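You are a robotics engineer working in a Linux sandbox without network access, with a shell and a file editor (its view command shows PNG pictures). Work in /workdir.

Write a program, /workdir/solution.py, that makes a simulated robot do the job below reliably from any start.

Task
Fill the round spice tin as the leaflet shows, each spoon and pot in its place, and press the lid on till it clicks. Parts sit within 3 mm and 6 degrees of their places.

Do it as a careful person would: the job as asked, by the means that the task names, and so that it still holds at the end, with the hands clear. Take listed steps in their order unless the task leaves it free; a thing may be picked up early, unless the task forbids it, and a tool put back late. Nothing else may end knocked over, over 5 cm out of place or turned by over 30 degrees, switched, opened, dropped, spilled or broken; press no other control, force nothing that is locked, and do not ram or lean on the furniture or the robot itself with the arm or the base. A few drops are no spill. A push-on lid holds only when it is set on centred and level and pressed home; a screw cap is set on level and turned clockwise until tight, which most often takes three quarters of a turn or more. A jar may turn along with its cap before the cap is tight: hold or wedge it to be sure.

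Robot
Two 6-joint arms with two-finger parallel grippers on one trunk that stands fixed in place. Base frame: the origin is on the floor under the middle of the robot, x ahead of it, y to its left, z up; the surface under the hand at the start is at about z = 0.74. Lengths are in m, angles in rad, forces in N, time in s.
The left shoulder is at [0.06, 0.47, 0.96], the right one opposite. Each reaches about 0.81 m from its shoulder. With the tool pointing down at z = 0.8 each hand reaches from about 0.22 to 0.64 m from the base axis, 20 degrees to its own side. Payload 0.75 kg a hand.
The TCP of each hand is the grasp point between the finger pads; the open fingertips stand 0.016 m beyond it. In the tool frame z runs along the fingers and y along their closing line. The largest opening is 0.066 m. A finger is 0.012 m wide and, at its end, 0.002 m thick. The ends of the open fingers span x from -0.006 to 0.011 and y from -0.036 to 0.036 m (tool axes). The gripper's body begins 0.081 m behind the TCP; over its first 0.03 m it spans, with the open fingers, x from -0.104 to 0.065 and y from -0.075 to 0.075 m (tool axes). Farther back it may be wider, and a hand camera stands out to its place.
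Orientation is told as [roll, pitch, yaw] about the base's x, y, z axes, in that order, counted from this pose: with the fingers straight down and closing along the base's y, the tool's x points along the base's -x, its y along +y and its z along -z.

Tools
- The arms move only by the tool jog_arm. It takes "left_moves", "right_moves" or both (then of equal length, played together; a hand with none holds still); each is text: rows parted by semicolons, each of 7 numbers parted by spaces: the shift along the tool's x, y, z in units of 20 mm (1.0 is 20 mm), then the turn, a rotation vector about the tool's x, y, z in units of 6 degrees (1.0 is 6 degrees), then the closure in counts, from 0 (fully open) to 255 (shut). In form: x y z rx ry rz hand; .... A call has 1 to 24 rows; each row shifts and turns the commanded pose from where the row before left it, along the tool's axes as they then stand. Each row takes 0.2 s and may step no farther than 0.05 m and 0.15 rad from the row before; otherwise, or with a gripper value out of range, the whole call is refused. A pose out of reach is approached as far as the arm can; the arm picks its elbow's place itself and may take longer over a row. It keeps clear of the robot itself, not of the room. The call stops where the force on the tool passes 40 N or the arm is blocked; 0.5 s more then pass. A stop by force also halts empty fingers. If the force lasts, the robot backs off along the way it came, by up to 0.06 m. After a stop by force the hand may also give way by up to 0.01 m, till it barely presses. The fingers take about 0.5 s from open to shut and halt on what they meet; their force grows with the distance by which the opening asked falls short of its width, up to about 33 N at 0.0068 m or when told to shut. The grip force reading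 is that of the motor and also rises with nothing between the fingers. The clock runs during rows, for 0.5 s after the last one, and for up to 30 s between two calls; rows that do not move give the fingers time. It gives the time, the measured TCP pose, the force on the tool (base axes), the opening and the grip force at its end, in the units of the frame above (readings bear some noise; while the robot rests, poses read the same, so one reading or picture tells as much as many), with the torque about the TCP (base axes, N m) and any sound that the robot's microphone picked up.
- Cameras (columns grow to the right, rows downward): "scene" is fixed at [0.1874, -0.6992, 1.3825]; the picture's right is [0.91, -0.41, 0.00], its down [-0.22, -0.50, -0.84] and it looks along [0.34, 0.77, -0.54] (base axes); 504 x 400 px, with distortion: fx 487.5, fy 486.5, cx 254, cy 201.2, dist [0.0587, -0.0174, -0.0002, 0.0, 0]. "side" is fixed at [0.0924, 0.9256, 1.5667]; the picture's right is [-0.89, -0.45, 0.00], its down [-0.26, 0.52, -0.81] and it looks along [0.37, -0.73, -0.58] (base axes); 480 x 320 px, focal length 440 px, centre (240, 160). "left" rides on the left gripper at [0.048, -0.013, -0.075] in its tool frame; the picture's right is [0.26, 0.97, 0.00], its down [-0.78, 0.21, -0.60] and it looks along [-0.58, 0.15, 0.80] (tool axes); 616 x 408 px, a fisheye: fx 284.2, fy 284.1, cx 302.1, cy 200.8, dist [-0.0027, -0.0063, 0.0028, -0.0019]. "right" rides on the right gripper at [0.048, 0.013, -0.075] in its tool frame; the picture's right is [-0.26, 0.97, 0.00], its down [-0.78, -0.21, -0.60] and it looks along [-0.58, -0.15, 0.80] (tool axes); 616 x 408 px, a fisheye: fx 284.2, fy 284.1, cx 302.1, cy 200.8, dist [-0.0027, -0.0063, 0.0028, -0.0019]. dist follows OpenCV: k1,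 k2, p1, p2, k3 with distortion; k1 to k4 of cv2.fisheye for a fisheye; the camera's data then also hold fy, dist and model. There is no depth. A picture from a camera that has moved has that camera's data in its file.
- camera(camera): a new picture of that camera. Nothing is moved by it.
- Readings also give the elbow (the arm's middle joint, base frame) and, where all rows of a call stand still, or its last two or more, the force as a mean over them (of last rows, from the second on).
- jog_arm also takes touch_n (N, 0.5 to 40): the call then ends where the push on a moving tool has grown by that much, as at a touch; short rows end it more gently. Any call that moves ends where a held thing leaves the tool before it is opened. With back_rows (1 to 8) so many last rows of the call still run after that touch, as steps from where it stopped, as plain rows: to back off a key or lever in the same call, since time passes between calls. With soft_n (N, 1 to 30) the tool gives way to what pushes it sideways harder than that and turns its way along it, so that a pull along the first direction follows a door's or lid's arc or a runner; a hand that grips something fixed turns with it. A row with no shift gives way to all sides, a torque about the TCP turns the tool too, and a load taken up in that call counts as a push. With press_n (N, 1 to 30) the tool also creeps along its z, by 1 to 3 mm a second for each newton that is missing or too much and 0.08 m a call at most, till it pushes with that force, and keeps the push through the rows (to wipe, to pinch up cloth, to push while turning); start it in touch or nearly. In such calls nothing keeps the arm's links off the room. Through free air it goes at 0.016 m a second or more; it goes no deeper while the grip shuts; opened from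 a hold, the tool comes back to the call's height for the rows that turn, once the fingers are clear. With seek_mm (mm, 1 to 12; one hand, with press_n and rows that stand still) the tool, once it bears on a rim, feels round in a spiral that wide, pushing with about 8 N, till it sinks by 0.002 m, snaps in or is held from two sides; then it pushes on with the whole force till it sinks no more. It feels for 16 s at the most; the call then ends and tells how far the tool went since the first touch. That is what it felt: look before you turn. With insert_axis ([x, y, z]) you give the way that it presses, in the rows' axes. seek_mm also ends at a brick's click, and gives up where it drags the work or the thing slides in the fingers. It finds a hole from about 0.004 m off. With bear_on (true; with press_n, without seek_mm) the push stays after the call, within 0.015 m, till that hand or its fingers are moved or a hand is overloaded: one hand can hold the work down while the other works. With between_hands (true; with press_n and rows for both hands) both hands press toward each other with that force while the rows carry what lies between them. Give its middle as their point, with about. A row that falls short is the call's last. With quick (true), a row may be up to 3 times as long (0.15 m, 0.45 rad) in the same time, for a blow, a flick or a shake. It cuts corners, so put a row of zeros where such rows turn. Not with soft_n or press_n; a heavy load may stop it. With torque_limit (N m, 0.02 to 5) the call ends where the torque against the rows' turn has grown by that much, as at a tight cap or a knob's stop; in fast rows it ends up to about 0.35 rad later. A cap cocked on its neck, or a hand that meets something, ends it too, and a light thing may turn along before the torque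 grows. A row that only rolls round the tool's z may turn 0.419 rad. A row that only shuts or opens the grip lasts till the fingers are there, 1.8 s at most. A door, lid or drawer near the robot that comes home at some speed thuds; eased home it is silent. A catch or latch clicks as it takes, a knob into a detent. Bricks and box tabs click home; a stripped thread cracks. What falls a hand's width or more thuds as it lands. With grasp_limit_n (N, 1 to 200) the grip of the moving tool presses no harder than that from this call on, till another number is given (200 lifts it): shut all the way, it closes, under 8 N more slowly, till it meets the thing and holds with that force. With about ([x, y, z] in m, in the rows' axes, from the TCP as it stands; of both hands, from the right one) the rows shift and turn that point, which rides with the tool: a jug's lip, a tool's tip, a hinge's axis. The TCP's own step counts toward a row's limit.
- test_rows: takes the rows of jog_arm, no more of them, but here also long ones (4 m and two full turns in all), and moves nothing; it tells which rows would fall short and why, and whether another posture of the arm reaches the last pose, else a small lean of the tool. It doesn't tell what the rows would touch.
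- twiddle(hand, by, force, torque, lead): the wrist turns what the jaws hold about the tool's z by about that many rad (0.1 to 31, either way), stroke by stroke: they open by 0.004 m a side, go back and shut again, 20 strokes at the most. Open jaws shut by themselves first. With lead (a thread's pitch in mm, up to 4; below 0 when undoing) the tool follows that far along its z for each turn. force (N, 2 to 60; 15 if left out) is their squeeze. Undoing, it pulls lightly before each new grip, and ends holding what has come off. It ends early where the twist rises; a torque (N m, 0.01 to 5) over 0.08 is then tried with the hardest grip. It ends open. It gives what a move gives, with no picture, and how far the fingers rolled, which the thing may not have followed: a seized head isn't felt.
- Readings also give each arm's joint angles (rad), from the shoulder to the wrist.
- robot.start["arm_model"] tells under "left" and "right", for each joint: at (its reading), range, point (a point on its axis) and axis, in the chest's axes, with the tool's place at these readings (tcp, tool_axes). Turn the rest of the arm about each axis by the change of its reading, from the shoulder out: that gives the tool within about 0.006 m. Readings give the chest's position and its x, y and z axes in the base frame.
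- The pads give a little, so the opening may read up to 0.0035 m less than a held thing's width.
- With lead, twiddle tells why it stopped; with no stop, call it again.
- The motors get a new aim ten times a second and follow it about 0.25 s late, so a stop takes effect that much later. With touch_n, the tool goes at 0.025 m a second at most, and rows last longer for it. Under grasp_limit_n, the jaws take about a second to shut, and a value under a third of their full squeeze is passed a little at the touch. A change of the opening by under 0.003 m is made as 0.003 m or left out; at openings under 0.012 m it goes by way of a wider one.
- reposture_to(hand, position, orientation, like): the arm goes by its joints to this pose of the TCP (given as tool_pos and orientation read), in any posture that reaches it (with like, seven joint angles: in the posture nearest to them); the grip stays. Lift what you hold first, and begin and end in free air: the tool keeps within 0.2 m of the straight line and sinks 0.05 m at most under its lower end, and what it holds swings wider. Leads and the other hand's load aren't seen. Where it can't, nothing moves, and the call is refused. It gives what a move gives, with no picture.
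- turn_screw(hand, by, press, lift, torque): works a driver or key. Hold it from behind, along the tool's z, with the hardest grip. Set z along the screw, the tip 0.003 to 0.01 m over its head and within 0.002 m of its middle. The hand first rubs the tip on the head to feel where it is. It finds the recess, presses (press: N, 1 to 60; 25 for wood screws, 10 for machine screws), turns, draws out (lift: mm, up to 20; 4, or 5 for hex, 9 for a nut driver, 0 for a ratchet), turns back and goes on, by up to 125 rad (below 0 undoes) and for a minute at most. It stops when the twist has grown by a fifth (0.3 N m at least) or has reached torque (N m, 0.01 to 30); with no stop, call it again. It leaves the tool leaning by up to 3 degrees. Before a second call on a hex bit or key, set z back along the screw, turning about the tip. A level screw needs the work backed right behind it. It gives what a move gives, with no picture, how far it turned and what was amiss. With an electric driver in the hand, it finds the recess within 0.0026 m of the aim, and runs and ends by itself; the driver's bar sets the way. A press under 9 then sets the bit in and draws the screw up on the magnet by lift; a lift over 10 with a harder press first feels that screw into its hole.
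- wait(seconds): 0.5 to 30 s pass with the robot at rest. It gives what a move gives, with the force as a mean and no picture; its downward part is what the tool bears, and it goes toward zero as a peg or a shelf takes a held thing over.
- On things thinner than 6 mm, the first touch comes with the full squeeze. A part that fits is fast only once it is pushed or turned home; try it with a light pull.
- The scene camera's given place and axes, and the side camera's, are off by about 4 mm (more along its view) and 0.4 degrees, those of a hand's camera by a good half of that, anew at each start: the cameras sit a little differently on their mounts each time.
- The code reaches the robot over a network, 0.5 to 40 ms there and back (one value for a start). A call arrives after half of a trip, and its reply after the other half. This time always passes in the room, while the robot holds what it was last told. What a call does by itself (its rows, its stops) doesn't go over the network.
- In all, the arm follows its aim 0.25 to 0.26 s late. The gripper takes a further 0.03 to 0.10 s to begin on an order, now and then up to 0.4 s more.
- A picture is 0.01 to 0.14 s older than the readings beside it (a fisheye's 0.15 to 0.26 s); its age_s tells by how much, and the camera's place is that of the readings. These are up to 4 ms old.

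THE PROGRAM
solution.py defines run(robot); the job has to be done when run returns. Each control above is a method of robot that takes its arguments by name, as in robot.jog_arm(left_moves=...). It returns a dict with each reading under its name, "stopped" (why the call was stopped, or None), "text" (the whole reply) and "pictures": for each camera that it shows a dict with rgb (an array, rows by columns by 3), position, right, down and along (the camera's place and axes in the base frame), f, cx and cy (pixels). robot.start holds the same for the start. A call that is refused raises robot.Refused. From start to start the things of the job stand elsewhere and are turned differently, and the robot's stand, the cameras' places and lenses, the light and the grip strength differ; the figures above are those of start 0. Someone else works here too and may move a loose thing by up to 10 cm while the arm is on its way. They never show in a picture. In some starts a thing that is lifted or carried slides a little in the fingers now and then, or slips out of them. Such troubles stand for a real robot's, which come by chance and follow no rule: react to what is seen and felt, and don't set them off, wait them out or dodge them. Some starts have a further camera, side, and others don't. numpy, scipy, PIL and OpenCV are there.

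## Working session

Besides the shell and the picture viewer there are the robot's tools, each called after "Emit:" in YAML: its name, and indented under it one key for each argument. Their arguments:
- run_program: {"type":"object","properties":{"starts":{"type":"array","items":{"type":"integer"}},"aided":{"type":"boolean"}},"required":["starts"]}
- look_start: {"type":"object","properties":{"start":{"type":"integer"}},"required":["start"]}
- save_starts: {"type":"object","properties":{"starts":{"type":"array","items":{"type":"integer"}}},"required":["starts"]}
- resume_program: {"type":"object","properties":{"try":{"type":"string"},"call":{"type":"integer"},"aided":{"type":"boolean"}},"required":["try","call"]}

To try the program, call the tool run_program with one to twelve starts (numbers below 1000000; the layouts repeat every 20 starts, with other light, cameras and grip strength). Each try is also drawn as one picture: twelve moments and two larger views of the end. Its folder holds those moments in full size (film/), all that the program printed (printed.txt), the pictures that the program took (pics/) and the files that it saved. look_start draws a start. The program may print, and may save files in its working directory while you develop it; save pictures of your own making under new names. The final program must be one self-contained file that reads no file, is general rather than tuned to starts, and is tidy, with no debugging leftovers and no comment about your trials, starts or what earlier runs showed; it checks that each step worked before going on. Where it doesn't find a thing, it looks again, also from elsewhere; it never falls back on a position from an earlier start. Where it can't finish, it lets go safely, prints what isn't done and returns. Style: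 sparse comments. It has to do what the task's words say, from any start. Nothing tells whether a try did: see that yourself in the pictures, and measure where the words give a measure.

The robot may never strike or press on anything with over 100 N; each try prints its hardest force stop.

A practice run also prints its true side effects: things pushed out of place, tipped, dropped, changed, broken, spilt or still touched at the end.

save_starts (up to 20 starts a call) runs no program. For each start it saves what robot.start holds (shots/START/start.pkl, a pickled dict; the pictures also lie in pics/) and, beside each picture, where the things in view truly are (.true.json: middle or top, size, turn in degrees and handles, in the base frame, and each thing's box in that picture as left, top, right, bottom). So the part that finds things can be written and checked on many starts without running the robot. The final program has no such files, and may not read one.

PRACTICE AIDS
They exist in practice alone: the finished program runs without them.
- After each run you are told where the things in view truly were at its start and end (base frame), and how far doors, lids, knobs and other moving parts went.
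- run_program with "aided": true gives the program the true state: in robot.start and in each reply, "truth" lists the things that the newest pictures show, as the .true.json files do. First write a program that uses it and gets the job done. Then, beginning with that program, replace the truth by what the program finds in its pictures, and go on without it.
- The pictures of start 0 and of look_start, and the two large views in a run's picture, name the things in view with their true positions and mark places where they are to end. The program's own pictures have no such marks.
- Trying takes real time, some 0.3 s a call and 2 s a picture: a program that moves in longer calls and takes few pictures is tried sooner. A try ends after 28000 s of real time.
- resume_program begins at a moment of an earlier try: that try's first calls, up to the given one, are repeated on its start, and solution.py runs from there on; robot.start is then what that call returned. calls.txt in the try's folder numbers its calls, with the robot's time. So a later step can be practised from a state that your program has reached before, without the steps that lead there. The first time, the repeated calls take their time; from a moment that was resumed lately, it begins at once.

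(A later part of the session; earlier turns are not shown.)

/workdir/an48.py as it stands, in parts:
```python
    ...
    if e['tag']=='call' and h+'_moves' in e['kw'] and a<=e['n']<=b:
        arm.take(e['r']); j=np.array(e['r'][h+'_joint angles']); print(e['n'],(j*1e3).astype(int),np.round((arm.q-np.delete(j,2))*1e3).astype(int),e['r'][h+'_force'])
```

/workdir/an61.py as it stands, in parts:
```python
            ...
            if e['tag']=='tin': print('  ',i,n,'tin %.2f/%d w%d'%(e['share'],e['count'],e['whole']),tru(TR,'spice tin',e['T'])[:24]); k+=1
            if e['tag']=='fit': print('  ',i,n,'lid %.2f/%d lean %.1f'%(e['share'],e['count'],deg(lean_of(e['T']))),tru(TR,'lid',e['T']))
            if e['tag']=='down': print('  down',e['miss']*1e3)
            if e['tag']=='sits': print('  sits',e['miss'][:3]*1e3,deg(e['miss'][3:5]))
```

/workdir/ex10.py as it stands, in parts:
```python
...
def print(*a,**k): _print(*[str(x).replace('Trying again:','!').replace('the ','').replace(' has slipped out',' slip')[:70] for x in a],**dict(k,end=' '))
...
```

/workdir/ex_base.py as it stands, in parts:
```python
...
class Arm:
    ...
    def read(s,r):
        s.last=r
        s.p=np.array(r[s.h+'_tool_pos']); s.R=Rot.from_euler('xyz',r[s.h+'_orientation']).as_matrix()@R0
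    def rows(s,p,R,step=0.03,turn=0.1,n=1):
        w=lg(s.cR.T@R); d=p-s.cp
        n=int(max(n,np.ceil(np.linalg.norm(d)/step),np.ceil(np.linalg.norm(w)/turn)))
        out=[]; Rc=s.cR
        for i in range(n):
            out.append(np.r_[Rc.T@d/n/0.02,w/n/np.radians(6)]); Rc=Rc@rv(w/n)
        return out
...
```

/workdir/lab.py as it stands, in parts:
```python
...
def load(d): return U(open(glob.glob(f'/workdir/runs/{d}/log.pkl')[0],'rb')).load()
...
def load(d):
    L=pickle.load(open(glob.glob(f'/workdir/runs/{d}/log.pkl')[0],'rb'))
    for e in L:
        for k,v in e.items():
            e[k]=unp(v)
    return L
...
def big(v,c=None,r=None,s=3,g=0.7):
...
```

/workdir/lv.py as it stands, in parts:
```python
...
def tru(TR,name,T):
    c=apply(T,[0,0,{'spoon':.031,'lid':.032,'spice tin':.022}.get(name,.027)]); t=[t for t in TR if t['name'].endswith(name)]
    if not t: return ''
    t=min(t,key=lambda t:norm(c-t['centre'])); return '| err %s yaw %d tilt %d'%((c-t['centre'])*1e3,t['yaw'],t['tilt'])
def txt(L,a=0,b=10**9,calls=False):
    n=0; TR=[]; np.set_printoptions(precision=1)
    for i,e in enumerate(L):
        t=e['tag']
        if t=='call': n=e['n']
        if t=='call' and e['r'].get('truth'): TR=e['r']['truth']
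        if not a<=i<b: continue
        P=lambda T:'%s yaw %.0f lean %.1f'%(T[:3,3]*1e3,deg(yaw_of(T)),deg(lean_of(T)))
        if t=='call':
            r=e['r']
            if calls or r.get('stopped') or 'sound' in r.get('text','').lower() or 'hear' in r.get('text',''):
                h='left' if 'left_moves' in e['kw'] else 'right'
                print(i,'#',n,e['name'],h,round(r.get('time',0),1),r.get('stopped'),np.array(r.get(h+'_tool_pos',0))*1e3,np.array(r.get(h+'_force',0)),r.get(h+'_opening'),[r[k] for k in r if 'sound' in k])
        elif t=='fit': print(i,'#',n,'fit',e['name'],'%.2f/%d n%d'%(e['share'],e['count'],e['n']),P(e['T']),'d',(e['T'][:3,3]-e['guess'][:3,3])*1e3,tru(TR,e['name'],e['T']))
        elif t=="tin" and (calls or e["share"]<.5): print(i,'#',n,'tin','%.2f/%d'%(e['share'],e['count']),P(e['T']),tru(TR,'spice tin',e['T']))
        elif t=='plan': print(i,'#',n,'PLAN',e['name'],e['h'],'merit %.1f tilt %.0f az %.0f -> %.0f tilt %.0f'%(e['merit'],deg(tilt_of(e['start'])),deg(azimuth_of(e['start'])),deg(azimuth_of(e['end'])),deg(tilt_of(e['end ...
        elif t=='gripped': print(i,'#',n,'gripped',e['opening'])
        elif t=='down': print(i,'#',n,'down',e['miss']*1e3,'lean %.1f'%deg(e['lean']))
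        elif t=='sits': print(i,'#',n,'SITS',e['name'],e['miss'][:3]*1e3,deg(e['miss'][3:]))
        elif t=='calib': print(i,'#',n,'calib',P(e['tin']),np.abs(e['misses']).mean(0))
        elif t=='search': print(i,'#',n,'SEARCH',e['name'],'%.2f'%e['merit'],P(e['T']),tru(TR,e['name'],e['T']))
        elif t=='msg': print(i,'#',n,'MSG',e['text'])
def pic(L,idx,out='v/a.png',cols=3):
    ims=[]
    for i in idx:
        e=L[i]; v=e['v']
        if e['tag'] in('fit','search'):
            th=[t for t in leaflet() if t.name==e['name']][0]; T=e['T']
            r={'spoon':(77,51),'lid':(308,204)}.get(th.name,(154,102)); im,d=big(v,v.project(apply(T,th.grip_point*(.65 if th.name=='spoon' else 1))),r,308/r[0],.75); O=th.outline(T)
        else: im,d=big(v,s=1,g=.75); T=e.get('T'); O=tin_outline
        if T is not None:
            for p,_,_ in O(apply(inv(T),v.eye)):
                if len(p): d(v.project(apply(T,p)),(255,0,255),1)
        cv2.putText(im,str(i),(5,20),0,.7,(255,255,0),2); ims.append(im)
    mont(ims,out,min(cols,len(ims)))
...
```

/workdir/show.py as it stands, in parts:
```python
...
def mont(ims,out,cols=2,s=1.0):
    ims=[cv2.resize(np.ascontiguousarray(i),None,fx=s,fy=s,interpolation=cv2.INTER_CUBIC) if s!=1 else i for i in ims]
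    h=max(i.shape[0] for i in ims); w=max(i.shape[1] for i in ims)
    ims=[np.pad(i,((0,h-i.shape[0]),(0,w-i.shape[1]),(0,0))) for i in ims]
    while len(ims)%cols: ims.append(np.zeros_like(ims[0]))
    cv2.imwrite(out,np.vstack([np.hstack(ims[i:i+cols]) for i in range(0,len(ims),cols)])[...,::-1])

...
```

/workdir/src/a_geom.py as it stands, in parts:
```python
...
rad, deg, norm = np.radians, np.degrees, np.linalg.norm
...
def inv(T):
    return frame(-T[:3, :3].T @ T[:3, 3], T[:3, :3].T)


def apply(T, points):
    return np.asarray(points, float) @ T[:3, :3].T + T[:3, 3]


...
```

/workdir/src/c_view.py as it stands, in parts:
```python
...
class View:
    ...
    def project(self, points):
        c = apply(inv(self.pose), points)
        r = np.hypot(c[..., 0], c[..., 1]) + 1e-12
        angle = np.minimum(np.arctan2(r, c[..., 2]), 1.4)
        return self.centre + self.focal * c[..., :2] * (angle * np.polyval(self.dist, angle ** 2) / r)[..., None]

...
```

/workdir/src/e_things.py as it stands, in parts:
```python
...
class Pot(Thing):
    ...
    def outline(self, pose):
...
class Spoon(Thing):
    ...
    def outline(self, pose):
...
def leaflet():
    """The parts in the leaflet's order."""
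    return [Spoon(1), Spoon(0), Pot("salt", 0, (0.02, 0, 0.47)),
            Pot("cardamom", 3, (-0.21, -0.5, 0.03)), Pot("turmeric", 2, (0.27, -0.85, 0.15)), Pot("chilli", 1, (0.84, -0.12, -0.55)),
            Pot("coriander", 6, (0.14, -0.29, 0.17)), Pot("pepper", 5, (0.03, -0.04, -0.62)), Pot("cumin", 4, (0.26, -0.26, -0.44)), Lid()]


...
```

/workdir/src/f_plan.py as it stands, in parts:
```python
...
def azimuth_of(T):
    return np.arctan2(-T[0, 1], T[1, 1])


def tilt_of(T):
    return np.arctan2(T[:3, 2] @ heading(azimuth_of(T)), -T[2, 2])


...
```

Emit:
run_program:
  starts: [50,51,52,53,54,55]
  aided: true

```text
start 50: the program ran to its end; ended at 1612 s after 938 calls; force stops 0; side effects: none; picture: runs/027_start50/film.png
truly, at the start (base frame, m): spice tin middle [0.402, -0.118, 0.762], turned -81.0 degrees; salt pot middle [0.411, 0.128, 0.767], turned 94.0 degrees; chilli pot middle [0.488, 0.045, 0.767], turned 78.0 degrees; turmeric pot middle [0.298, 0.111, 0.767], turned 95.0 degrees; cardamom pot middle [0.337, 0.036, 0.767], turned 91.0 degrees; cumin pot middle [0.558, 0.128, 0.767], turned 95.0 degrees; pepper pot middle [0.409, 0.051, 0.767], turned 97.0 degrees; coriander pot middle [0.48, 0.151, 0.767], turned 88.0 degrees; spice spoon middle [0.66, 0.126, 0.779], turned -92.0 degrees; spice spoon middle [0.659, 0.056, 0.779], turned -92.0 degrees; spice tin lid middle [0.637, -0.131, 0.772], turned 89.0 degrees; mister pump middle [0.409, 0.215, 0.817], turned -90.0 degrees; mister cap middle [0.33, 0.225, 0.765], turned 90.0 degrees; mister collar middle [0.41, 0.28, 0.76], turned 90.0 degrees; spray button middle [0.33, 0.288, 0.756], turned -90.0 degrees; mister board middle [0.375, 0.3, 0.786],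 turned -90.0 degrees
truly, at the end (base frame, m): spice tin middle [0.401, -0.118, 0.762], turned -83.0 degrees; salt pot middle [0.401, -0.118, 0.771], turned -40.0 degrees; chilli pot middle [0.409, -0.182, 0.771], turned -63.0 degrees; turmeric pot middle [0.46, -0.143, 0.771], turned -68.0 degrees; cardamom pot middle [0.452, -0.079, 0.771], turned 71.0 degrees; cumin pot middle [0.393, -0.055, 0.771], turned -5.0 degrees; pepper pot middle [0.341, -0.092, 0.771], turned 83.0 degrees; coriander pot middle [0.351, -0.157, 0.771], turned 2.0 degrees; spice spoon middle [0.371, -0.19, 0.775], turned -82.0 degrees; spice spoon middle [0.324, -0.128, 0.775], turned -83.0 degrees; spice tin lid middle [0.401, -0.118, 0.806], turned 38.0 degrees; mister pump middle [0.409, 0.215, 0.817], turned -90.0 degrees; mister bottle middle [0.39, 0.362, 0.81], turned -90.0 degrees; cone lid middle [0.317, -0.33, 0.75], turned 90.0 degrees; spray button middle [0.33, 0.288, 0.756], turned -90.0 degrees; kulfi cone middle [0.426, -0.319, 0.764], turned -90.0 degrees
sp- sp+ sp+ sa+ ca+ ! turmeric pot slip tu+ ch+ co- ! coriander pot slip co- co+ pe+ ! cumin pot slip cu+ sp+ sp+ ! lid slip li+ The tin is filled and its lid has clicked home.

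start 51: the program ran to its end; ended at 1579 s after 875 calls; force stops 0; side effects: none; picture: runs/027_start51/film.png
truly, at the start (base frame, m): spice tin middle [0.388, -0.11, 0.762], turned -97.0 degrees; salt pot middle [0.394, 0.148, 0.767], turned 84.0 degrees; chilli pot middle [0.483, 0.05, 0.767], turned 88.0 degrees; turmeric pot middle [0.313, 0.122, 0.767], turned 99.0 degrees; cardamom pot middle [0.325, 0.043, 0.767], turned 90.0 degrees; cumin pot middle [0.555, 0.137, 0.767], turned 84.0 degrees; pepper pot middle [0.41, 0.065, 0.767], turned 78.0 degrees; coriander pot middle [0.485, 0.141, 0.767], turned 91.0 degrees; spice spoon middle [0.64, 0.142, 0.779], turned -88.0 degrees; spice spoon middle [0.642, 0.072, 0.779], turned -88.0 degrees; spice tin lid middle [0.642, -0.104, 0.772], turned 95.0 degrees; mister pump middle [0.409, 0.215, 0.817], turned -90.0 degrees; mister cap middle [0.33, 0.225, 0.765], turned 90.0 degrees; spray button middle [0.33, 0.288, 0.756], turned -90.0 degrees; mister collar middle [0.41, 0.28, 0.76], turned 90.0 degrees; mister bottle middle [0.39, 0.362, 0.81], turned -90.0 degrees
truly, at the end (base frame, m): spice tin middle [0.39, -0.109, 0.762], turned -96.0 degrees; salt pot middle [0.39, -0.108, 0.771], turned -53.0 degrees; chilli pot middle [0.383, -0.172, 0.771], turned -112.0 degrees; turmeric pot middle [0.442, -0.147, 0.771], turned -57.0 degrees; cardamom pot middle [0.45, -0.082, 0.771], turned -27.0 degrees; cumin pot middle [0.397, -0.046, 0.771], turned -67.0 degrees; pepper pot middle [0.337, -0.07, 0.771], turned 48.0 degrees; coriander pot middle [0.331, -0.135, 0.771], turned -69.0 degrees; spice spoon middle [0.342, -0.174, 0.775], turned -98.0 degrees; spice spoon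 middle [0.311, -0.101, 0.775], turned -99.0 degrees; spice tin lid middle [0.39, -0.109, 0.806], turned 68.0 degrees; mister pump middle [0.409, 0.215, 0.817], turned -90.0 degrees; mister bottle middle [0.39, 0.362, 0.81], turned -90.0 degrees; spray button middle [0.33, 0.288, 0.756], turned -90.0 degrees; kulfi cone middle [0.426, -0.319, 0.764], turned -90.0 degrees; cone lid middle [0.317, -0.33, 0.75], turned 90.0 degrees
sp+ sp+ sa+ ca+ tu+ ch- ch+ co- ! coriander pot slip co+ ! pepper pot slip ! pepper pot is not where it was pe+ ! cumin pot slip cu+ sp+ ! lid slip li+ The tin is filled and its lid has clicked home.

start 52: the program ran to its end; ended at 1577 s after 909 calls; force stops 0; side effects: none; picture: runs/027_start52/film.png
truly, at the start (base frame, m): spice tin middle [0.388, -0.125, 0.762], turned -82.0 degrees; salt pot middle [0.409, 0.123, 0.767], turned 96.0 degrees; chilli pot middle [0.482, 0.03, 0.767], turned 89.0 degrees; turmeric pot middle [0.337, 0.118, 0.767], turned 94.0 degrees; cardamom pot middle [0.324, 0.032, 0.767], turned 82.0 degrees; cumin pot middle [0.563, 0.146, 0.767], turned 85.0 degrees; pepper pot middle [0.399, 0.035, 0.767], turned 90.0 degrees; coriander pot middle [0.486, 0.143, 0.767], turned 88.0 degrees; spice spoon middle [0.658, 0.123, 0.779], turned -82.0 degrees; spice spoon middle [0.668, 0.053, 0.779], turned -82.0 degrees; spice tin lid middle [0.645, -0.109, 0.772], turned 83.0 degrees; mister pump middle [0.409, 0.215, 0.817], turned -90.0 degrees; mister cap middle [0.33, 0.225, 0.765], turned 90.0 degrees; mister collar middle [0.41, 0.28, 0.76], turned 90.0 degrees; spray button middle [0.33, 0.288, 0.756], turned -90.0 degrees; mister board middle [0.375, 0.3, 0.786], turned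 -90.0 degrees
truly, at the end (base frame, m): spice tin middle [0.388, -0.126, 0.762], turned -83.0 degrees; salt pot middle [0.389, -0.125, 0.771], turned -17.0 degrees; chilli pot middle [0.396, -0.189, 0.771], turned -32.0 degrees; turmeric pot middle [0.448, -0.151, 0.771], turned -57.0 degrees; cardamom pot middle [0.439, -0.087, 0.771], turned 12.0 degrees; cumin pot middle [0.38, -0.062, 0.771], turned -5.0 degrees; pepper pot middle [0.329, -0.101, 0.771], turned -34.0 degrees; coriander pot middle [0.337, -0.164, 0.771], turned 87.0 degrees; spice spoon middle [0.358, -0.197, 0.775], turned -84.0 degrees; spice spoon middle [0.311, -0.135, 0.775], turned -83.0 degrees; spice tin lid middle [0.388, -0.126, 0.806], turned 32.0 degrees; mister pump middle [0.409, 0.215, 0.817], turned -90.0 degrees; mister bottle middle [0.39, 0.362, 0.81], turned -90.0 degrees; spray button middle [0.33, 0.288, 0.756], turned -90.0 degrees; kulfi cone middle [0.426, -0.319, 0.764], turned -90.0 degrees; cone lid middle [0.317, -0.33, 0.75], turned 90.0 degrees
sp- sp+ sp+ sa+ ! cardamom pot slip ! cardamom pot is not where it was ca+ tu+ ! chilli pot slip ! right arm was stopped: stopped in row 5 (right hand): held thing left  ch+ co- co+ pe+ ! left arm was stopped: stopped in row 7 (left hand): held thing left to cu+ ! lid slip li+ The tin is filled and its lid has clicked home.

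start 53: the program ran to its end; ended at 1447 s after 835 calls; force stops 0; side effects: none; picture: runs/027_start53/film.png
truly, at the start (base frame, m): spice tin middle [0.398, -0.106, 0.762], turned -87.0 degrees; salt pot middle [0.398, 0.112, 0.767], turned 100.0 degrees; chilli pot middle [0.482, 0.049, 0.767], turned 81.0 degrees; turmeric pot middle [0.321, 0.133, 0.767], turned 85.0 degrees; cardamom pot middle [0.315, 0.056, 0.767], turned 82.0 degrees; cumin pot middle [0.558, 0.101, 0.767], turned 80.0 degrees; pepper pot middle [0.405, 0.043, 0.767], turned 90.0 degrees; coriander pot middle [0.477, 0.153, 0.767], turned 88.0 degrees; spice spoon middle [0.635, 0.12, 0.779], turned -77.0 degrees; spice spoon middle [0.651, 0.052, 0.779], turned -77.0 degrees; spice tin lid middle [0.639, -0.115, 0.772], turned 97.0 degrees; mister pump middle [0.409, 0.215, 0.817], turned -90.0 degrees; mister cap middle [0.33, 0.225, 0.765], turned 90.0 degrees; kulfi cone middle [0.426, -0.319, 0.764], turned -90.0 degrees; cone lid middle [0.317, -0.33, 0.75], turned 90.0 degrees; spray button middle [0.33, 0.288, 0.756], turned -90.0 degrees
truly, at the end (base frame, m): spice tin middle [0.398, -0.106, 0.762], turned -86.0 degrees; salt pot middle [0.398, -0.107, 0.771], turned -40.0 degrees; chilli pot middle [0.402, -0.17, 0.771], turned -107.0 degrees; turmeric pot middle [0.456, -0.135, 0.771], turned -51.0 degrees; cardamom pot middle [0.451, -0.07, 0.771], turned 8.0 degrees; cumin pot middle [0.394, -0.042, 0.771], turned -17.0 degrees; pepper pot middle [0.34, -0.077, 0.771], turned 94.0 degrees; coriander pot middle [0.345, -0.142, 0.771], turned 71.0 degrees; spice spoon middle [0.365, -0.176, 0.775], turned -86.0 degrees; spice spoon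 middle [0.32, -0.111, 0.775], turned -85.0 degrees; spice tin lid middle [0.398, -0.106, 0.806], turned 54.0 degrees; mister pump middle [0.409, 0.215, 0.817], turned -90.0 degrees; mister bottle middle [0.39, 0.362, 0.81], turned -90.0 degrees; kulfi cone middle [0.426, -0.319, 0.764], turned -90.0 degrees; spray button middle [0.33, 0.288, 0.756], turned -90.0 degrees; cone lid middle [0.317, -0.33, 0.75], turned 90.0 degrees
sp+ sp+ sa+ ca+ tu+ ! chilli pot slip ch- ch+ co- ! coriander pot slip co- co+ ! pepper pot slip pe+ cu+ ! lid slip li+ The tin is filled and its lid has clicked home.

start 54: the program ran to its end; ended at 1222 s after 646 calls; force stops 1, the hardest at 48 N; side effects: none; picture: runs/027_start54/film.png
truly, at the start (base frame, m): spice tin middle [0.386, -0.137, 0.762], turned -92.0 degrees; salt pot middle [0.405, 0.143, 0.767], turned 70.0 degrees; chilli pot middle [0.497, 0.055, 0.767], turned 92.0 degrees; turmeric pot middle [0.303, 0.116, 0.767], turned 113.0 degrees; cardamom pot middle [0.31, 0.039, 0.767], turned 90.0 degrees; cumin pot middle [0.562, 0.139, 0.767], turned 101.0 degrees; pepper pot middle [0.397, 0.034, 0.767], turned 67.0 degrees; coriander pot middle [0.485, 0.125, 0.767], turned 90.0 degrees; spice spoon middle [0.644, 0.148, 0.779], turned -79.0 degrees; spice spoon middle [0.657, 0.079, 0.779], turned -79.0 degrees; spice tin lid middle [0.642, -0.106, 0.772], turned 87.0 degrees; mister pump middle [0.409, 0.215, 0.817], turned -90.0 degrees; kulfi cone middle [0.426, -0.319, 0.764], turned -90.0 degrees; cone lid middle [0.317, -0.33, 0.75], turned 90.0 degrees; mister cap middle [0.33, 0.225, 0.765], turned 90.0 degrees; cone rest middle [0.425, -0.355, 0.746], turned -90.0 degrees
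truly, at the end (base frame, m): spice tin middle [0.387, -0.137, 0.762], turned -91.0 degrees; salt pot middle [0.332, 0.013, 0.765], turned 120.0 degrees; chilli pot middle [0.497, 0.055, 0.767], turned 92.0 degrees; turmeric pot middle [0.303, 0.116, 0.767], turned 113.0 degrees; cardamom pot middle [0.303, 0.054, 0.767], turned 93.0 degrees; cumin pot middle [0.562, 0.139, 0.767], turned 101.0 degrees; pepper pot middle [0.401, 0.04, 0.767], turned 64.0 degrees; coriander pot middle [0.485, 0.125, 0.767], turned 90.0 degrees; spice spoon middle [0.346, -0.204, 0.775], turned -91.0 degrees; spice spoon middle [0.309, -0.135, 0.775], turned -95.0 degrees; spice tin lid middle [0.642, -0.106, 0.772], turned 87.0 degrees; mister pump middle [0.409, 0.215, 0.817], turned -90.0 degrees; mister bottle middle [0.39, 0.362, 0.81], turned -90.0 degrees; spray button middle [0.33, 0.288, 0.756], turned -90.0 degrees; mister cap middle [0.33, 0.225, 0.765], turned 90.0 degrees; mister collar middle [0.41, 0.28, 0.76], turned 90.0 degrees
sp- ! right arm was stopped: stopped in row 2 (right hand): held thing left  sp+ sp+ ! salt pot slip ! right arm was stopped: stopped in row 3 (right hand): force on tool pa ! salt pot is not where it was ! salt pot is not where it was ! salt pot is not where it was ! salt pot is not where it was ! salt pot is not where it was Not done: salt pot is not in its place; cardamom pot is not in its pla

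start 55: the program ran to its end; ended at 1127 s after 572 calls; force stops 1, the hardest at 40 N; side effects: none; picture: runs/027_start55/film.png
truly, at the start (base frame, m): spice tin middle [0.401, -0.104, 0.762], turned -89.0 degrees; salt pot middle [0.401, 0.151, 0.767], turned 99.0 degrees; chilli pot middle [0.475, 0.05, 0.767], turned 82.0 degrees; turmeric pot middle [0.3, 0.127, 0.767], turned 101.0 degrees; cardamom pot middle [0.325, 0.05, 0.767], turned 108.0 degrees; cumin pot middle [0.558, 0.046, 0.767], turned 80.0 degrees; pepper pot middle [0.403, 0.058, 0.767], turned 83.0 degrees; coriander pot middle [0.525, 0.15, 0.767], turned 79.0 degrees; spice spoon middle [0.672, 0.125, 0.779], turned -100.0 degrees; spice spoon middle [0.659, 0.056, 0.779], turned -100.0 degrees; spice tin lid middle [0.665, -0.12, 0.772], turned 90.0 degrees; mister pump middle [0.409, 0.215, 0.817], turned -90.0 degrees; mister cap middle [0.33, 0.225, 0.765], turned 90.0 degrees; mister collar middle [0.41, 0.28, 0.76], turned 90.0 degrees; mister bottle middle [0.39, 0.362, 0.81], turned -90.0 degrees; spray button middle [0.33, 0.288, 0.756], turned -90.0 degrees
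truly, at the end (base frame, m): spice tin middle [0.348, -0.076, 0.762], turned -108.0 degrees; salt pot middle [0.311, 0.048, 0.765], turned -63.0 degrees; chilli pot middle [0.475, 0.05, 0.767], turned 82.0 degrees; turmeric pot middle [0.3, 0.127, 0.767], turned 101.0 degrees; cardamom pot middle [0.274, 0.085, 0.767], turned 118.0 degrees; cumin pot middle [0.558, 0.046, 0.767], turned 80.0 degrees; pepper pot middle [0.405, 0.059, 0.767], turned 84.0 degrees; coriander pot middle [0.525, 0.15, 0.767], turned 79.0 degrees; spice spoon middle [0.289, -0.126, 0.775], turned -104.0 degrees; spice spoon middle [0.274, -0.05, 0.775], turned -117.0 degrees; spice tin lid middle [0.665, -0.12, 0.772], turned 90.0 degrees; mister pump middle [0.409, 0.215, 0.817], turned -90.0 degrees; mister bottle middle [0.39, 0.362, 0.81], turned -90.0 degrees; cone lid middle [0.317, -0.33, 0.75], turned 90.0 degrees; kulfi cone middle [0.426, -0.319, 0.764], turned -90.0 degrees; kulfi cone middle [0.426, -0.391, 0.764], turned -90.0 degrees
sp+ sp- sp+ ! salt pot slip ! right arm was stopped: out of reach ! right arm was stopped: out of reach ! salt pot is not where it was ! left arm was stopped: stopped in row 7 (left hand): force on tool pass ! right arm did not come to its place ! right arm did not come to its place Not done: salt pot is not in its place; cardamom pot is not in its pla
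```

```bash
cd /workdir && python3 - <<'E'
s=open('lv.py').read()
s=s.replace("""        elif t=='msg':""","""        elif t=='search': print(i,'#',n,'SEARCH',e['name'],'%.2f'%e['merit'],P(e['T']),tru(TR,e['name'],e['T']))
        elif t=='msg':""")
s=s.replace("if e['tag']=='fit':\n","if e['tag'] in('fit','search'):\n")
s=s.replace("""deg(np.arccos(-e['start'][2,2])),deg(azimuth_of(e['start']))""","""deg(tilt_of(e['start'])),deg(azimuth_of(e['start']))""").replace("az %.0f -> %.0f'%","az %.0f -> %.0f tilt %.0f'%").replace("deg(azimuth_of(e['end']))))","deg(azimuth_of(e['end'])),deg(tilt_of(e['end']))))")
open('lv.py','w').write(s)
E
python3 lv.py 027_start54 t | sed -n '/DROP/,$p' | grep -v "fit spoon\|fit lid" | cut -c1-190 | head -32; echo; python3 lv.py 027_start55 t | sed -n '/DROP/,$p' | grep -v "fit spoon\|fit lid" | cut -c1-190 | head -40
```

```text
490 # 348 MSG DROP salt pot 4
491 # 348 MSG the salt pot has slipped out
500 # 354 tin 0.40/133 [ 443.6 -104.   739.1] yaw -91 lean 0.2 | err [56.6 33.  -0.9] yaw -91 tilt 0
502 # 354 tin 0.45/148 [ 385.3 -199.5  738.7] yaw -91 lean 0.2 | err [ -1.6 -62.5  -1.3] yaw -91 tilt 0
543 # 386 SEARCH salt pot 0.63 [313.2  -6.7 764.2] yaw 120 lean 93.2 | err [ 5.5  6.8 -2.3] yaw 120 tilt 90
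545 # 386 PLAN relay right merit -21.5 tilt 32 az 120 -> 50 tilt -8
552 # 392 fit salt pot 0.51/37 n7 [314.3  -6.6 765.1] yaw 120 lean 90.0 d [-1.8  0.1 -0.2] | err [6.6 7.1 0.1] yaw 120 tilt 90
557 # 396 fit salt pot 0.57/41 n7 [309.5  -2.2 764.6] yaw 119 lean 89.9 d [-1.9  4.4 -0.5] | err [ 0.1  2.9 -0.3] yaw 119 tilt 90
567 # 406 jog_arm right 706.4 stopped in row 3 (right hand): the force on the tool passed its limit at 48 N (the readings are from after the stop); the commanded pose is now the measured one
568 # 406 MSG the right arm was stopped: stopped in row 3 (right hand): the force on the tool passed its limit at 48 N (the readings are from after the stop); the commanded pose is now the m
576 # 411 tin 0.34/114 [ 443.7 -104.2  739.6] yaw -92 lean 0.2 | err [56.7 32.8 -0.4] yaw -91 tilt 0
578 # 411 tin 0.44/121 [388.6 -70.4 739.4] yaw -91 lean 0.1 | err [ 1.6 66.6 -0.6] yaw -91 tilt 0
619 # 443 SEARCH salt pot 0.67 [355.9  30.1 764.4] yaw -60 lean 89.7 | err [ 0.6  3.6 -0.4] yaw 120 tilt 90
621 # 443 PLAN relay left merit -21.1 tilt 16 az -60 -> 0 tilt -0
625 # 446 fit salt pot 0.81/43 n7 [354.   30.6 764. ] yaw -61 lean 89.3 d [ 1.1  0.5 -1.3] | err [-1.5  4.3 -0.6] yaw 120 tilt 90
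633 # 453 fit salt pot 0.68/28 n7 [353.2  31.3 763.5] yaw -59 lean 89.0 d [-0.7  0.7 -0.6] | err [-2.   4.5 -1.1] yaw 120 tilt 90
634 # 453 MSG the salt pot is not where it was
644 # 460 tin 0.38/128 [ 443.9 -103.9  739.2] yaw -91 lean 0.2 | err [56.9 33.1 -0.8] yaw -91 tilt 0
645 # 460 tin 0.45/148 [ 385.4 -199.5  739.5] yaw -91 lean 0.3 | err [ -1.4 -62.4  -0.5] yaw -91 tilt 0
646 # 460 tin 0.49/133 [ 330.5 -165.9  739.4] yaw -91 lean 0.3 | err [-56.5 -28.8  -0.6] yaw -91 tilt 0
687 # 492 SEARCH salt pot 0.66 [355.7  30.  765.5] yaw -60 lean 91.6 | err [ 0.3  3.5 -0.2] yaw 120 tilt 90
689 # 492 PLAN relay left merit -21.1 tilt 16 az -60 -> -0 tilt -0
693 # 495 fit salt pot 0.77/41 n7 [354.   30.6 763.9] yaw -60 lean 89.4 d [-4.7  0.6 -1.4] | err [-1.5  4.2 -0.8] yaw 120 tilt 90
699 # 500 fit salt pot 0.70/28 n7 [353.9  30.4 763.6] yaw -60 lean 89.4 d [-0.1 -0.2 -0.3] | err [-1.6  4.  -1.1] yaw 120 tilt 90
700 # 500 MSG the salt pot is not where it was
710 # 507 tin 0.38/126 [ 443.7 -104.1  739.4] yaw -91 lean 0.1 | err [56.7 32.9 -0.6] yaw -91 tilt 0
711 # 507 tin 0.38/131 [ 442.2 -168.5  739.2] yaw -91 lean 0.0 | err [ 55.2 -31.5  -0.8] yaw -91 tilt 0
753 # 539 SEARCH salt pot 0.69 [356.5  30.2 765.9] yaw -60 lean 92.0 | err [ 1.1  3.8 -0. ] yaw 120 tilt 90
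755 # 539 PLAN relay left merit -21.0 tilt 16 az -60 -> 0 tilt -0
759 # 542 fit salt pot 0.80/41 n7 [353.9  30.5 764.1] yaw -60 lean 89.5 d [-1.1  2.9 -1.2] | err [-1.5  4.1 -0.7] yaw 120 tilt 90
767 # 549 fit salt pot 0.70/28 n7 [353.6  30.6 763.6] yaw -59 lean 89.5 d [-0.3  0.1 -0.5] | err [-1.6  3.9 -1.2] yaw 120 tilt 90
768 # 549 MSG the salt pot is not where it was

370 # 260 MSG DROP salt pot 3
371 # 260 MSG the salt pot has slipped out
380 # 266 tin 0.39/126 [457.4 -73.4 739.2] yaw -88 lean 0.2 | err [56.5 32.6 -0.8] yaw -88 tilt 0
381 # 266 tin 0.48/134 [400.8 -42.5 739.1] yaw -88 lean 0.1 | err [-0.2 63.5 -0.9] yaw -88 tilt 0
382 # 266 tin 0.50/132 [ 347.5 -140.8  739.3] yaw -89 lean 0.0 | err [-53.5 -34.8  -0.7] yaw -88 tilt 0
426 # 298 SEARCH salt pot 0.64 [348.8   9.2 763.1] yaw -56 lean 89.0 | err [ 1.3  0.2 -1.4] yaw -56 tilt 90
428 # 298 PLAN relay right merit -13.2 tilt 56 az 33 -> -30 tilt -32
435 # 304 fit salt pot 0.63/70 n7 [348.7   8.6 764.7] yaw -57 lean 90.7 d [ 1.3  2.  -0.6] | err [ 1.  -0.1 -0.6] yaw -56 tilt 90
438 # 306 MSG the right arm was stopped: out of reach
447 # 312 tin 0.44/133 [ 347.7 -140.6  739.2] yaw -88 lean 0.1 | err [-53.3 -34.5  -0.8] yaw -88 tilt 0
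448 # 312 tin 0.42/118 [346.  -76.1 739.3] yaw -88 lean 0.1 | err [-55.1  30.   -0.7] yaw -88 tilt 0
449 # 312 tin 0.38/119 [ 404.4 -171.3  739.1] yaw -88 lean 0.3 | err [  3.5 -65.3  -0.9] yaw -88 tilt 0
493 # 344 SEARCH salt pot 0.58 [349.5   9.5 764.1] yaw -57 lean 91.0 | err [ 1.9  0.7 -1.4] yaw -56 tilt 90
495 # 344 PLAN relay right merit -13.1 tilt 56 az 34 -> -30 tilt -32
502 # 350 fit salt pot 0.66/88 n7 [348.7   8.8 764.9] yaw -57 lean 90.7 d [-0.8 -0.7 -0.4] | err [ 1.1 -0.  -0.5] yaw -56 tilt 90
507 # 354 MSG the right arm was stopped: out of reach
516 # 360 tin 0.41/138 [ 403.4 -167.6  739.3] yaw -90 lean 0.3 | err [  1.4 -65.5  -0.7] yaw -90 tilt 0
517 # 360 tin 0.43/130 [ 347.6 -135.2  739. ] yaw -90 lean 0.3 | err [-54.4 -33.2  -1. ] yaw -90 tilt 0
518 # 360 tin 0.42/134 [459.5 -70.7 739. ] yaw -90 lean 0.1 | err [57.6 31.3 -1. ] yaw -90 tilt 0
565 # 392 SEARCH salt pot 0.59 [349.   11.9 765.5] yaw -54 lean 93.0 | err [ 2.2  1.  -1. ] yaw -55 tilt 90
567 # 392 PLAN relay right merit -13.4 tilt 48 az 36 -> -40 tilt -40
574 # 398 fit salt pot 0.59/81 n7 [347.7  10.4 764.5] yaw -55 lean 90.3 d [ 0.2  1.1 -0.8] | err [ 0.7 -0.2 -0.7] yaw -55 tilt 90
582 # 405 fit salt pot 0.20/24 n7 [341.9  15.5 764.9] yaw -48 lean 90.2 d [-5.8  5.1  0.4] | err [ 0.8 -3.5 -0.2] yaw -54 tilt 90
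583 # 405 MSG the salt pot is not where it was
590 # 411 tin 0.17/61 [ 398.3 -104.4  734.7] yaw -91 lean 0.3 | err [ 9.3  2.7 -5.3] yaw -98 tilt 0
592 # 411 tin 0.45/130 [398.8 -43.6 739. ] yaw -98 lean 0.2 | err [ 9.8 63.4 -1. ] yaw -98 tilt 0
594 # 411 tin 0.48/140 [339.2 -68.  739.1] yaw -98 lean 0.1 | err [-49.8  39.1  -0.9] yaw -98 tilt 0
641 # 443 SEARCH salt pot 0.60 [341.8  14.1 764.4] yaw -54 lean 91.4 | err [ 1.9  0.3 -1.3] yaw -54 tilt 90
643 # 443 PLAN relay left merit -15.8 tilt 40 az 36 -> -80 tilt -32
648 # 447 fit salt pot 0.59/78 n7 [339.8  13.2 764.1] yaw -54 lean 89.8 d [-2.  -0.9 -1.2] | err [ 0.  -0.6 -0.8] yaw -54 tilt 90
653 # 451 fit salt pot 0.63/83 n7 [340.   12.9 764.4] yaw -54 lean 90.4 d [-1.3 -3.   0.3] | err [ 0.1 -0.9 -0.8] yaw -54 tilt 90
657 # 454 gripped 0.0515
659 # 456 jog_arm left 881.9 stopped in row 7 (left hand): the force on the tool passed its limit at 40 N (the readings are from after the stop); the commanded pose is now the measured one [
660 # 456 MSG the left arm was stopped: stopped in row 7 (left hand): the force on the tool passed its limit at 40 N (the readings are from after the stop); the commanded pose is now the mea
668 # 463 tin 0.18/63 [ 388.4 -112.9  739.5] yaw -98 lean 0.1 | err [ 40.4 -37.   -0.5] yaw -108 tilt 0
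671 # 463 tin 0.42/119 [ 328.7 -137.8  739.6] yaw -108 lean 0.2 | err [-19.2 -61.7  -0.4] yaw -108 tilt 0
713 # 495 SEARCH salt pot 0.58 [336.8  59.8 765.4] yaw -63 lean 89.9 | err [ 1.7 -0.3  0.4] yaw -63 tilt 90
715 # 495 PLAN relay right merit -19.4 tilt 16 az 117 -> 60 tilt 16
722 # 501 fit salt pot 0.51/41 n7 [337.   58.9 765.2] yaw -63 lean 89.7 d [ 1.7  1.6 -0.1] | err [ 1.9 -1.3  0.4] yaw -63 tilt 90
735 # 513 MSG the right arm did not come to its place
```

```bash
cd /workdir && cat > an76.py <<'E'
from lab import *
np.set_printoptions(precision=0)
L=load(sys.argv[1]); a,b=int(sys.argv[2]),int(sys.argv[3])
for e in L:
    if e['tag']=='call' and a<=e['n']<=b and e['name']=='jog_arm':
        h='left' if 'left_moves' in e['kw'] else 'right'; r=e['r']; rows=e['kw'][h+'_moves'].split(';'); t=r['text']
        print(e['n'],h[0],len(rows),'cl',rows[-1].split()[-1],'p',1e3*np.array(r[h+'_tool_pos']),'F',np.array(r[h+'_force']),'q',deg(np.delete(r[h+'_joint angles'],2)),'op %.1f'%(1e3*r[h+'_opening']),t[max(t.find('out of reach')-60,0):t.find('out of reach')+120] if 'out of reach' in t else '')
E
python3 an76.py 027_start54 387 406; python3 an76.py 027_start55 299 306;python3 an76.py 027_start55 351 354; python3 an76.py 027_start55 399 405;  python3 an76.py 027_start55 448 456; python3 an76.py 027_start55 502 513; python3 - <<'E'
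from lab import *
st=load('027_start55')[0]['r']; print(deg(np.array(st['arm_model']['right']['range'])).T)
E
python3 - <<'E'
from lv import *
ims=[]
for d,I in (('027_start54',(552,557,633)),('027_start55',(435,582,653))):
    L=load(d)
    for i in I:
        e=L[i]; v=e['v']; im,dd=big(v,s=1,g=.8); T=e['T']
        for p,_,_ in leaflet()[2].outline(T)(apply(inv(T),v.eye)):
            if len(p): dd(v.project(apply(T,p)),(255,0,255),1)
        ims.append(cv2.resize(im,(520,344)))
mont(ims,'v/a.png',3)
E
```

```text
387 l 24 cl 0 p [ 359.  312. 1045.] F [ 7. -4.  1.] q [26. -5. 98.  3. 85. -5.] op 66.1 
388 l 5 cl 0 p [ 332.  327. 1046.] F [ 7. -3.  2.] q [ 26.  -9. 103.   3.  87.  -5.] op 66.1 
389 r 24 cl 21 p [341.   6. 911.] F [2. 2. 3.] q [ 50.  35.  73.  31.  63. -81.] op 61.7 
390 r 7 cl 21 p [340.   3. 825.] F [1. 3. 3.] q [ 50.  41.  78.  34.  54. -89.] op 61.7 
393 r 2 cl 21 p [340.   2. 813.] F [1. 1. 3.] q [ 50.  42.  78.  35.  53. -89.] op 61.7 
394 r 8 cl 21 p [341.   7. 800.] F [-5. -8. 24.] q [ 50.  44.  78.  37.  50. -90.] op 60.5 
397 r 2 cl 21 p [341.  10. 800.] F [-4. -8. 24.] q [ 50.  45.  78.  39.  50. -93.] op 60.1 
398 r 2 cl 21 p [340.   9. 800.] F [-0. -5. 21.] q [ 49.  45.  78.  39.  51. -94.] op 59.2 
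399 r 2 cl 21 p [339.   9. 799.] F [-2. -6. 22.] q [ 49.  45.  78.  40.  52. -95.] op 59.2 
400 r 2 cl 21 p [339.  10. 799.] F [-2. -8. 24.] q [ 49.  45.  78.  40.  52. -95.] op 59.2 
401 r 2 cl 21 p [339.  10. 799.] F [-3. -8. 23.] q [ 49.  45.  78.  40.  52. -95.] op 59.2 
402 r 2 cl 21 p [338.  10. 799.] F [ 1. -4. 22.] q [ 49.  45.  78.  40.  52. -95.] op 59.2 
403 r 2 cl 21 p [338.  10. 799.] F [ 0. -6. 24.] q [ 49.  45.  78.  40.  52. -95.] op 59.2 
404 r 2 cl 21 p [338.  10. 799.] F [-1. -7. 24.] q [ 49.  45.  78.  40.  52. -95.] op 59.2 
405 r 2 cl 21 p [339.  10. 799.] F [-1. -6. 24.] q [ 49.  45.  78.  40.  52. -95.] op 59.2 
406 r 3 cl 21 p [340.  12. 802.] F [-4. -4.  0.] q [ 51.  44.  78.  33.  49. -86.] op 59.6 
299 l 24 cl 0 p [ 365.  307. 1043.] F [ 7. -4.  3.] q [27. -3. 97.  1. 85. -5.] op 66.0 
300 l 7 cl 0 p [ 327.  330. 1042.] F [ 8. -3.  2.] q [ 27. -10. 105.   1.  86.  -5.] op 66.0 
301 r 24 cl 21 p [312. -17. 859.] F [1. 1. 3.] q [  73.   27.  113. -101.   33.  130.] op 61.7 
302 r 6 cl 21 p [307. -18. 820.] F [0. 3. 2.] q [  73.   32.  114. -111.   34.  142.] op 61.7 
305 r 2 cl 21 p [305. -20. 805.] F [-0.  2.  2.] q [  73.   34.  114. -114.   34.  144.] op 61.7 
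306 r 7 cl 21 p [308. -13. 799.] F [-2. -5. 21.] q [  73.   37.  114. -123.   38.  152.] op 61.7 .67, 2.648]
right_elbow: [0.126, -0.252, 1.1641]
right hand out of reach, approached as far as the arm can: row 6 (row 6: the arm would meet the robot's body; short by 0.004 m and 
351 r 2 cl 21 p [302. -17. 807.] F [-0.  1.  2.] q [  73.   34.  114. -113.   33.  146.] op 61.7 
352 r 2 cl 21 p [303. -18. 806.] F [-0.  2.  2.] q [  73.   34.  114. -113.   33.  146.] op 61.7 
353 r 2 cl 21 p [306. -20. 807.] F [1. 1. 3.] q [  73.   34.  114. -113.   34.  146.] op 61.7 
354 r 8 cl 21 p [309. -19. 793.] F [-2. -7. 20.] q [  73.   37.  114. -120.   37.  154.] op 62.0 .651, 2.69]
right_elbow: [0.127, -0.2518, 1.164]
right hand out of reach, approached as far as the arm can: row 5 (row 5: the arm would meet the robot's body; short by 0.005 m and 
399 r 2 cl 21 p [299. -14. 809.] F [-0.  1.  2.] q [ 71.  31. 111. -98.  22. 127.] op 61.7 
400 r 2 cl 21 p [302. -15. 809.] F [1. 1. 3.] q [ 70.  31. 111. -99.  23. 127.] op 61.7 
401 r 2 cl 21 p [304. -16. 809.] F [-0.  2.  2.] q [ 70.  31. 111. -99.  23. 127.] op 61.7 
402 r 2 cl 21 p [305. -18. 808.] F [0. 0. 2.] q [ 70.  31. 111. -98.  23. 127.] op 61.7 
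403 r 8 cl 21 p [309. -16. 775.] F [ 2. -4. 13.] q [  70.   37.  111. -116.   26.  144.] op 62.7 
448 l 2 cl 21 p [305.  -7. 806.] F [-3. 11.  3.] q [ 75.  60.  49. -34.  89. 114.] op 61.1 
449 l 7 cl 21 p [308.  -8. 776.] F [-2.  9.  5.] q [ 75.  63.  48. -35.  86. 116.] op 61.4 
452 l 2 cl 21 p [305.  -5. 775.] F [-0.  7.  3.] q [ 75.  63.  48. -34.  87. 117.] op 61.4 
453 l 2 cl 21 p [305.  -7. 772.] F [-1.  9.  2.] q [ 75.  63.  48. -34.  86. 117.] op 61.1 
454 l 5 cl 255 p [304.  -8. 772.] F [-2.  8.  5.] q [ 75.  63.  48. -33.  86. 116.] op 51.5 
455 l 7 cl 255 p [301.  -3. 782.] F [  4. -13.  -9.] q [ 75.  62.  48. -33.  89. 114.] op 51.5 
456 l 24 cl 255 p [294.   9. 799.] F [-2.  6.  0.] q [ 75.  60.  51. -32.  92. 112.] op 51.5 
502 r 2 cl 21 p [308.  48. 822.] F [-1. -2.  3.] q [ 60.  47.  63.  16.  61. -64.] op 60.1 
503 r 2 cl 21 p [310.  49. 821.] F [0. 0. 3.] q [ 60.  47.  64.  15.  60. -63.] op 60.1 
504 r 2 cl 21 p [310.  49. 820.] F [-1. -2.  1.] q [ 60.  47.  64.  15.  60. -63.] op 60.1 
505 r 2 cl 21 p [310.  49. 820.] F [ 0. -0.  1.] q [ 60.  47.  64.  15.  60. -63.] op 60.1 
506 r 2 cl 21 p [310.  49. 820.] F [ 0. -1.  1.] q [ 60.  47.  64.  16.  60. -63.] op 60.1 
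507 r 2 cl 21 p [310.  48. 820.] F [-1. -1.  1.] q [ 60.  47.  64.  16.  60. -63.] op 60.1 
508 r 2 cl 21 p [310.  48. 820.] F [ 1. -2.  3.] q [ 60.  47.  64.  16.  60. -63.] op 60.1 
509 r 2 cl 21 p [309.  48. 819.] F [-2. -3.  2.] q [ 60.  47.  64.  16.  60. -63.] op 60.1 
510 r 2 cl 21 p [309.  48. 819.] F [-2. -4.  0.] q [ 60.  47.  64.  16.  60. -63.] op 60.1 
511 r 2 cl 21 p [309.  48. 819.] F [-2. -5.  2.] q [ 60.  47.  64.  16.  60. -63.] op 60.1 
512 r 2 cl 21 p [309.  48. 819.] F [-2. -5.  2.] q [ 60.  47.  64.  16.  60. -63.] op 60.1 
513 r 2 cl 21 p [309.  48. 819.] F [-1. -4.  2.] q [ 60.  47.  64.  16.  60. -63.] op 60.1 
[[-175. -104.    0.    2. -175. -105. -175.]
 [ 175.   70.    0.  178.  175.  126.  175.]]
```

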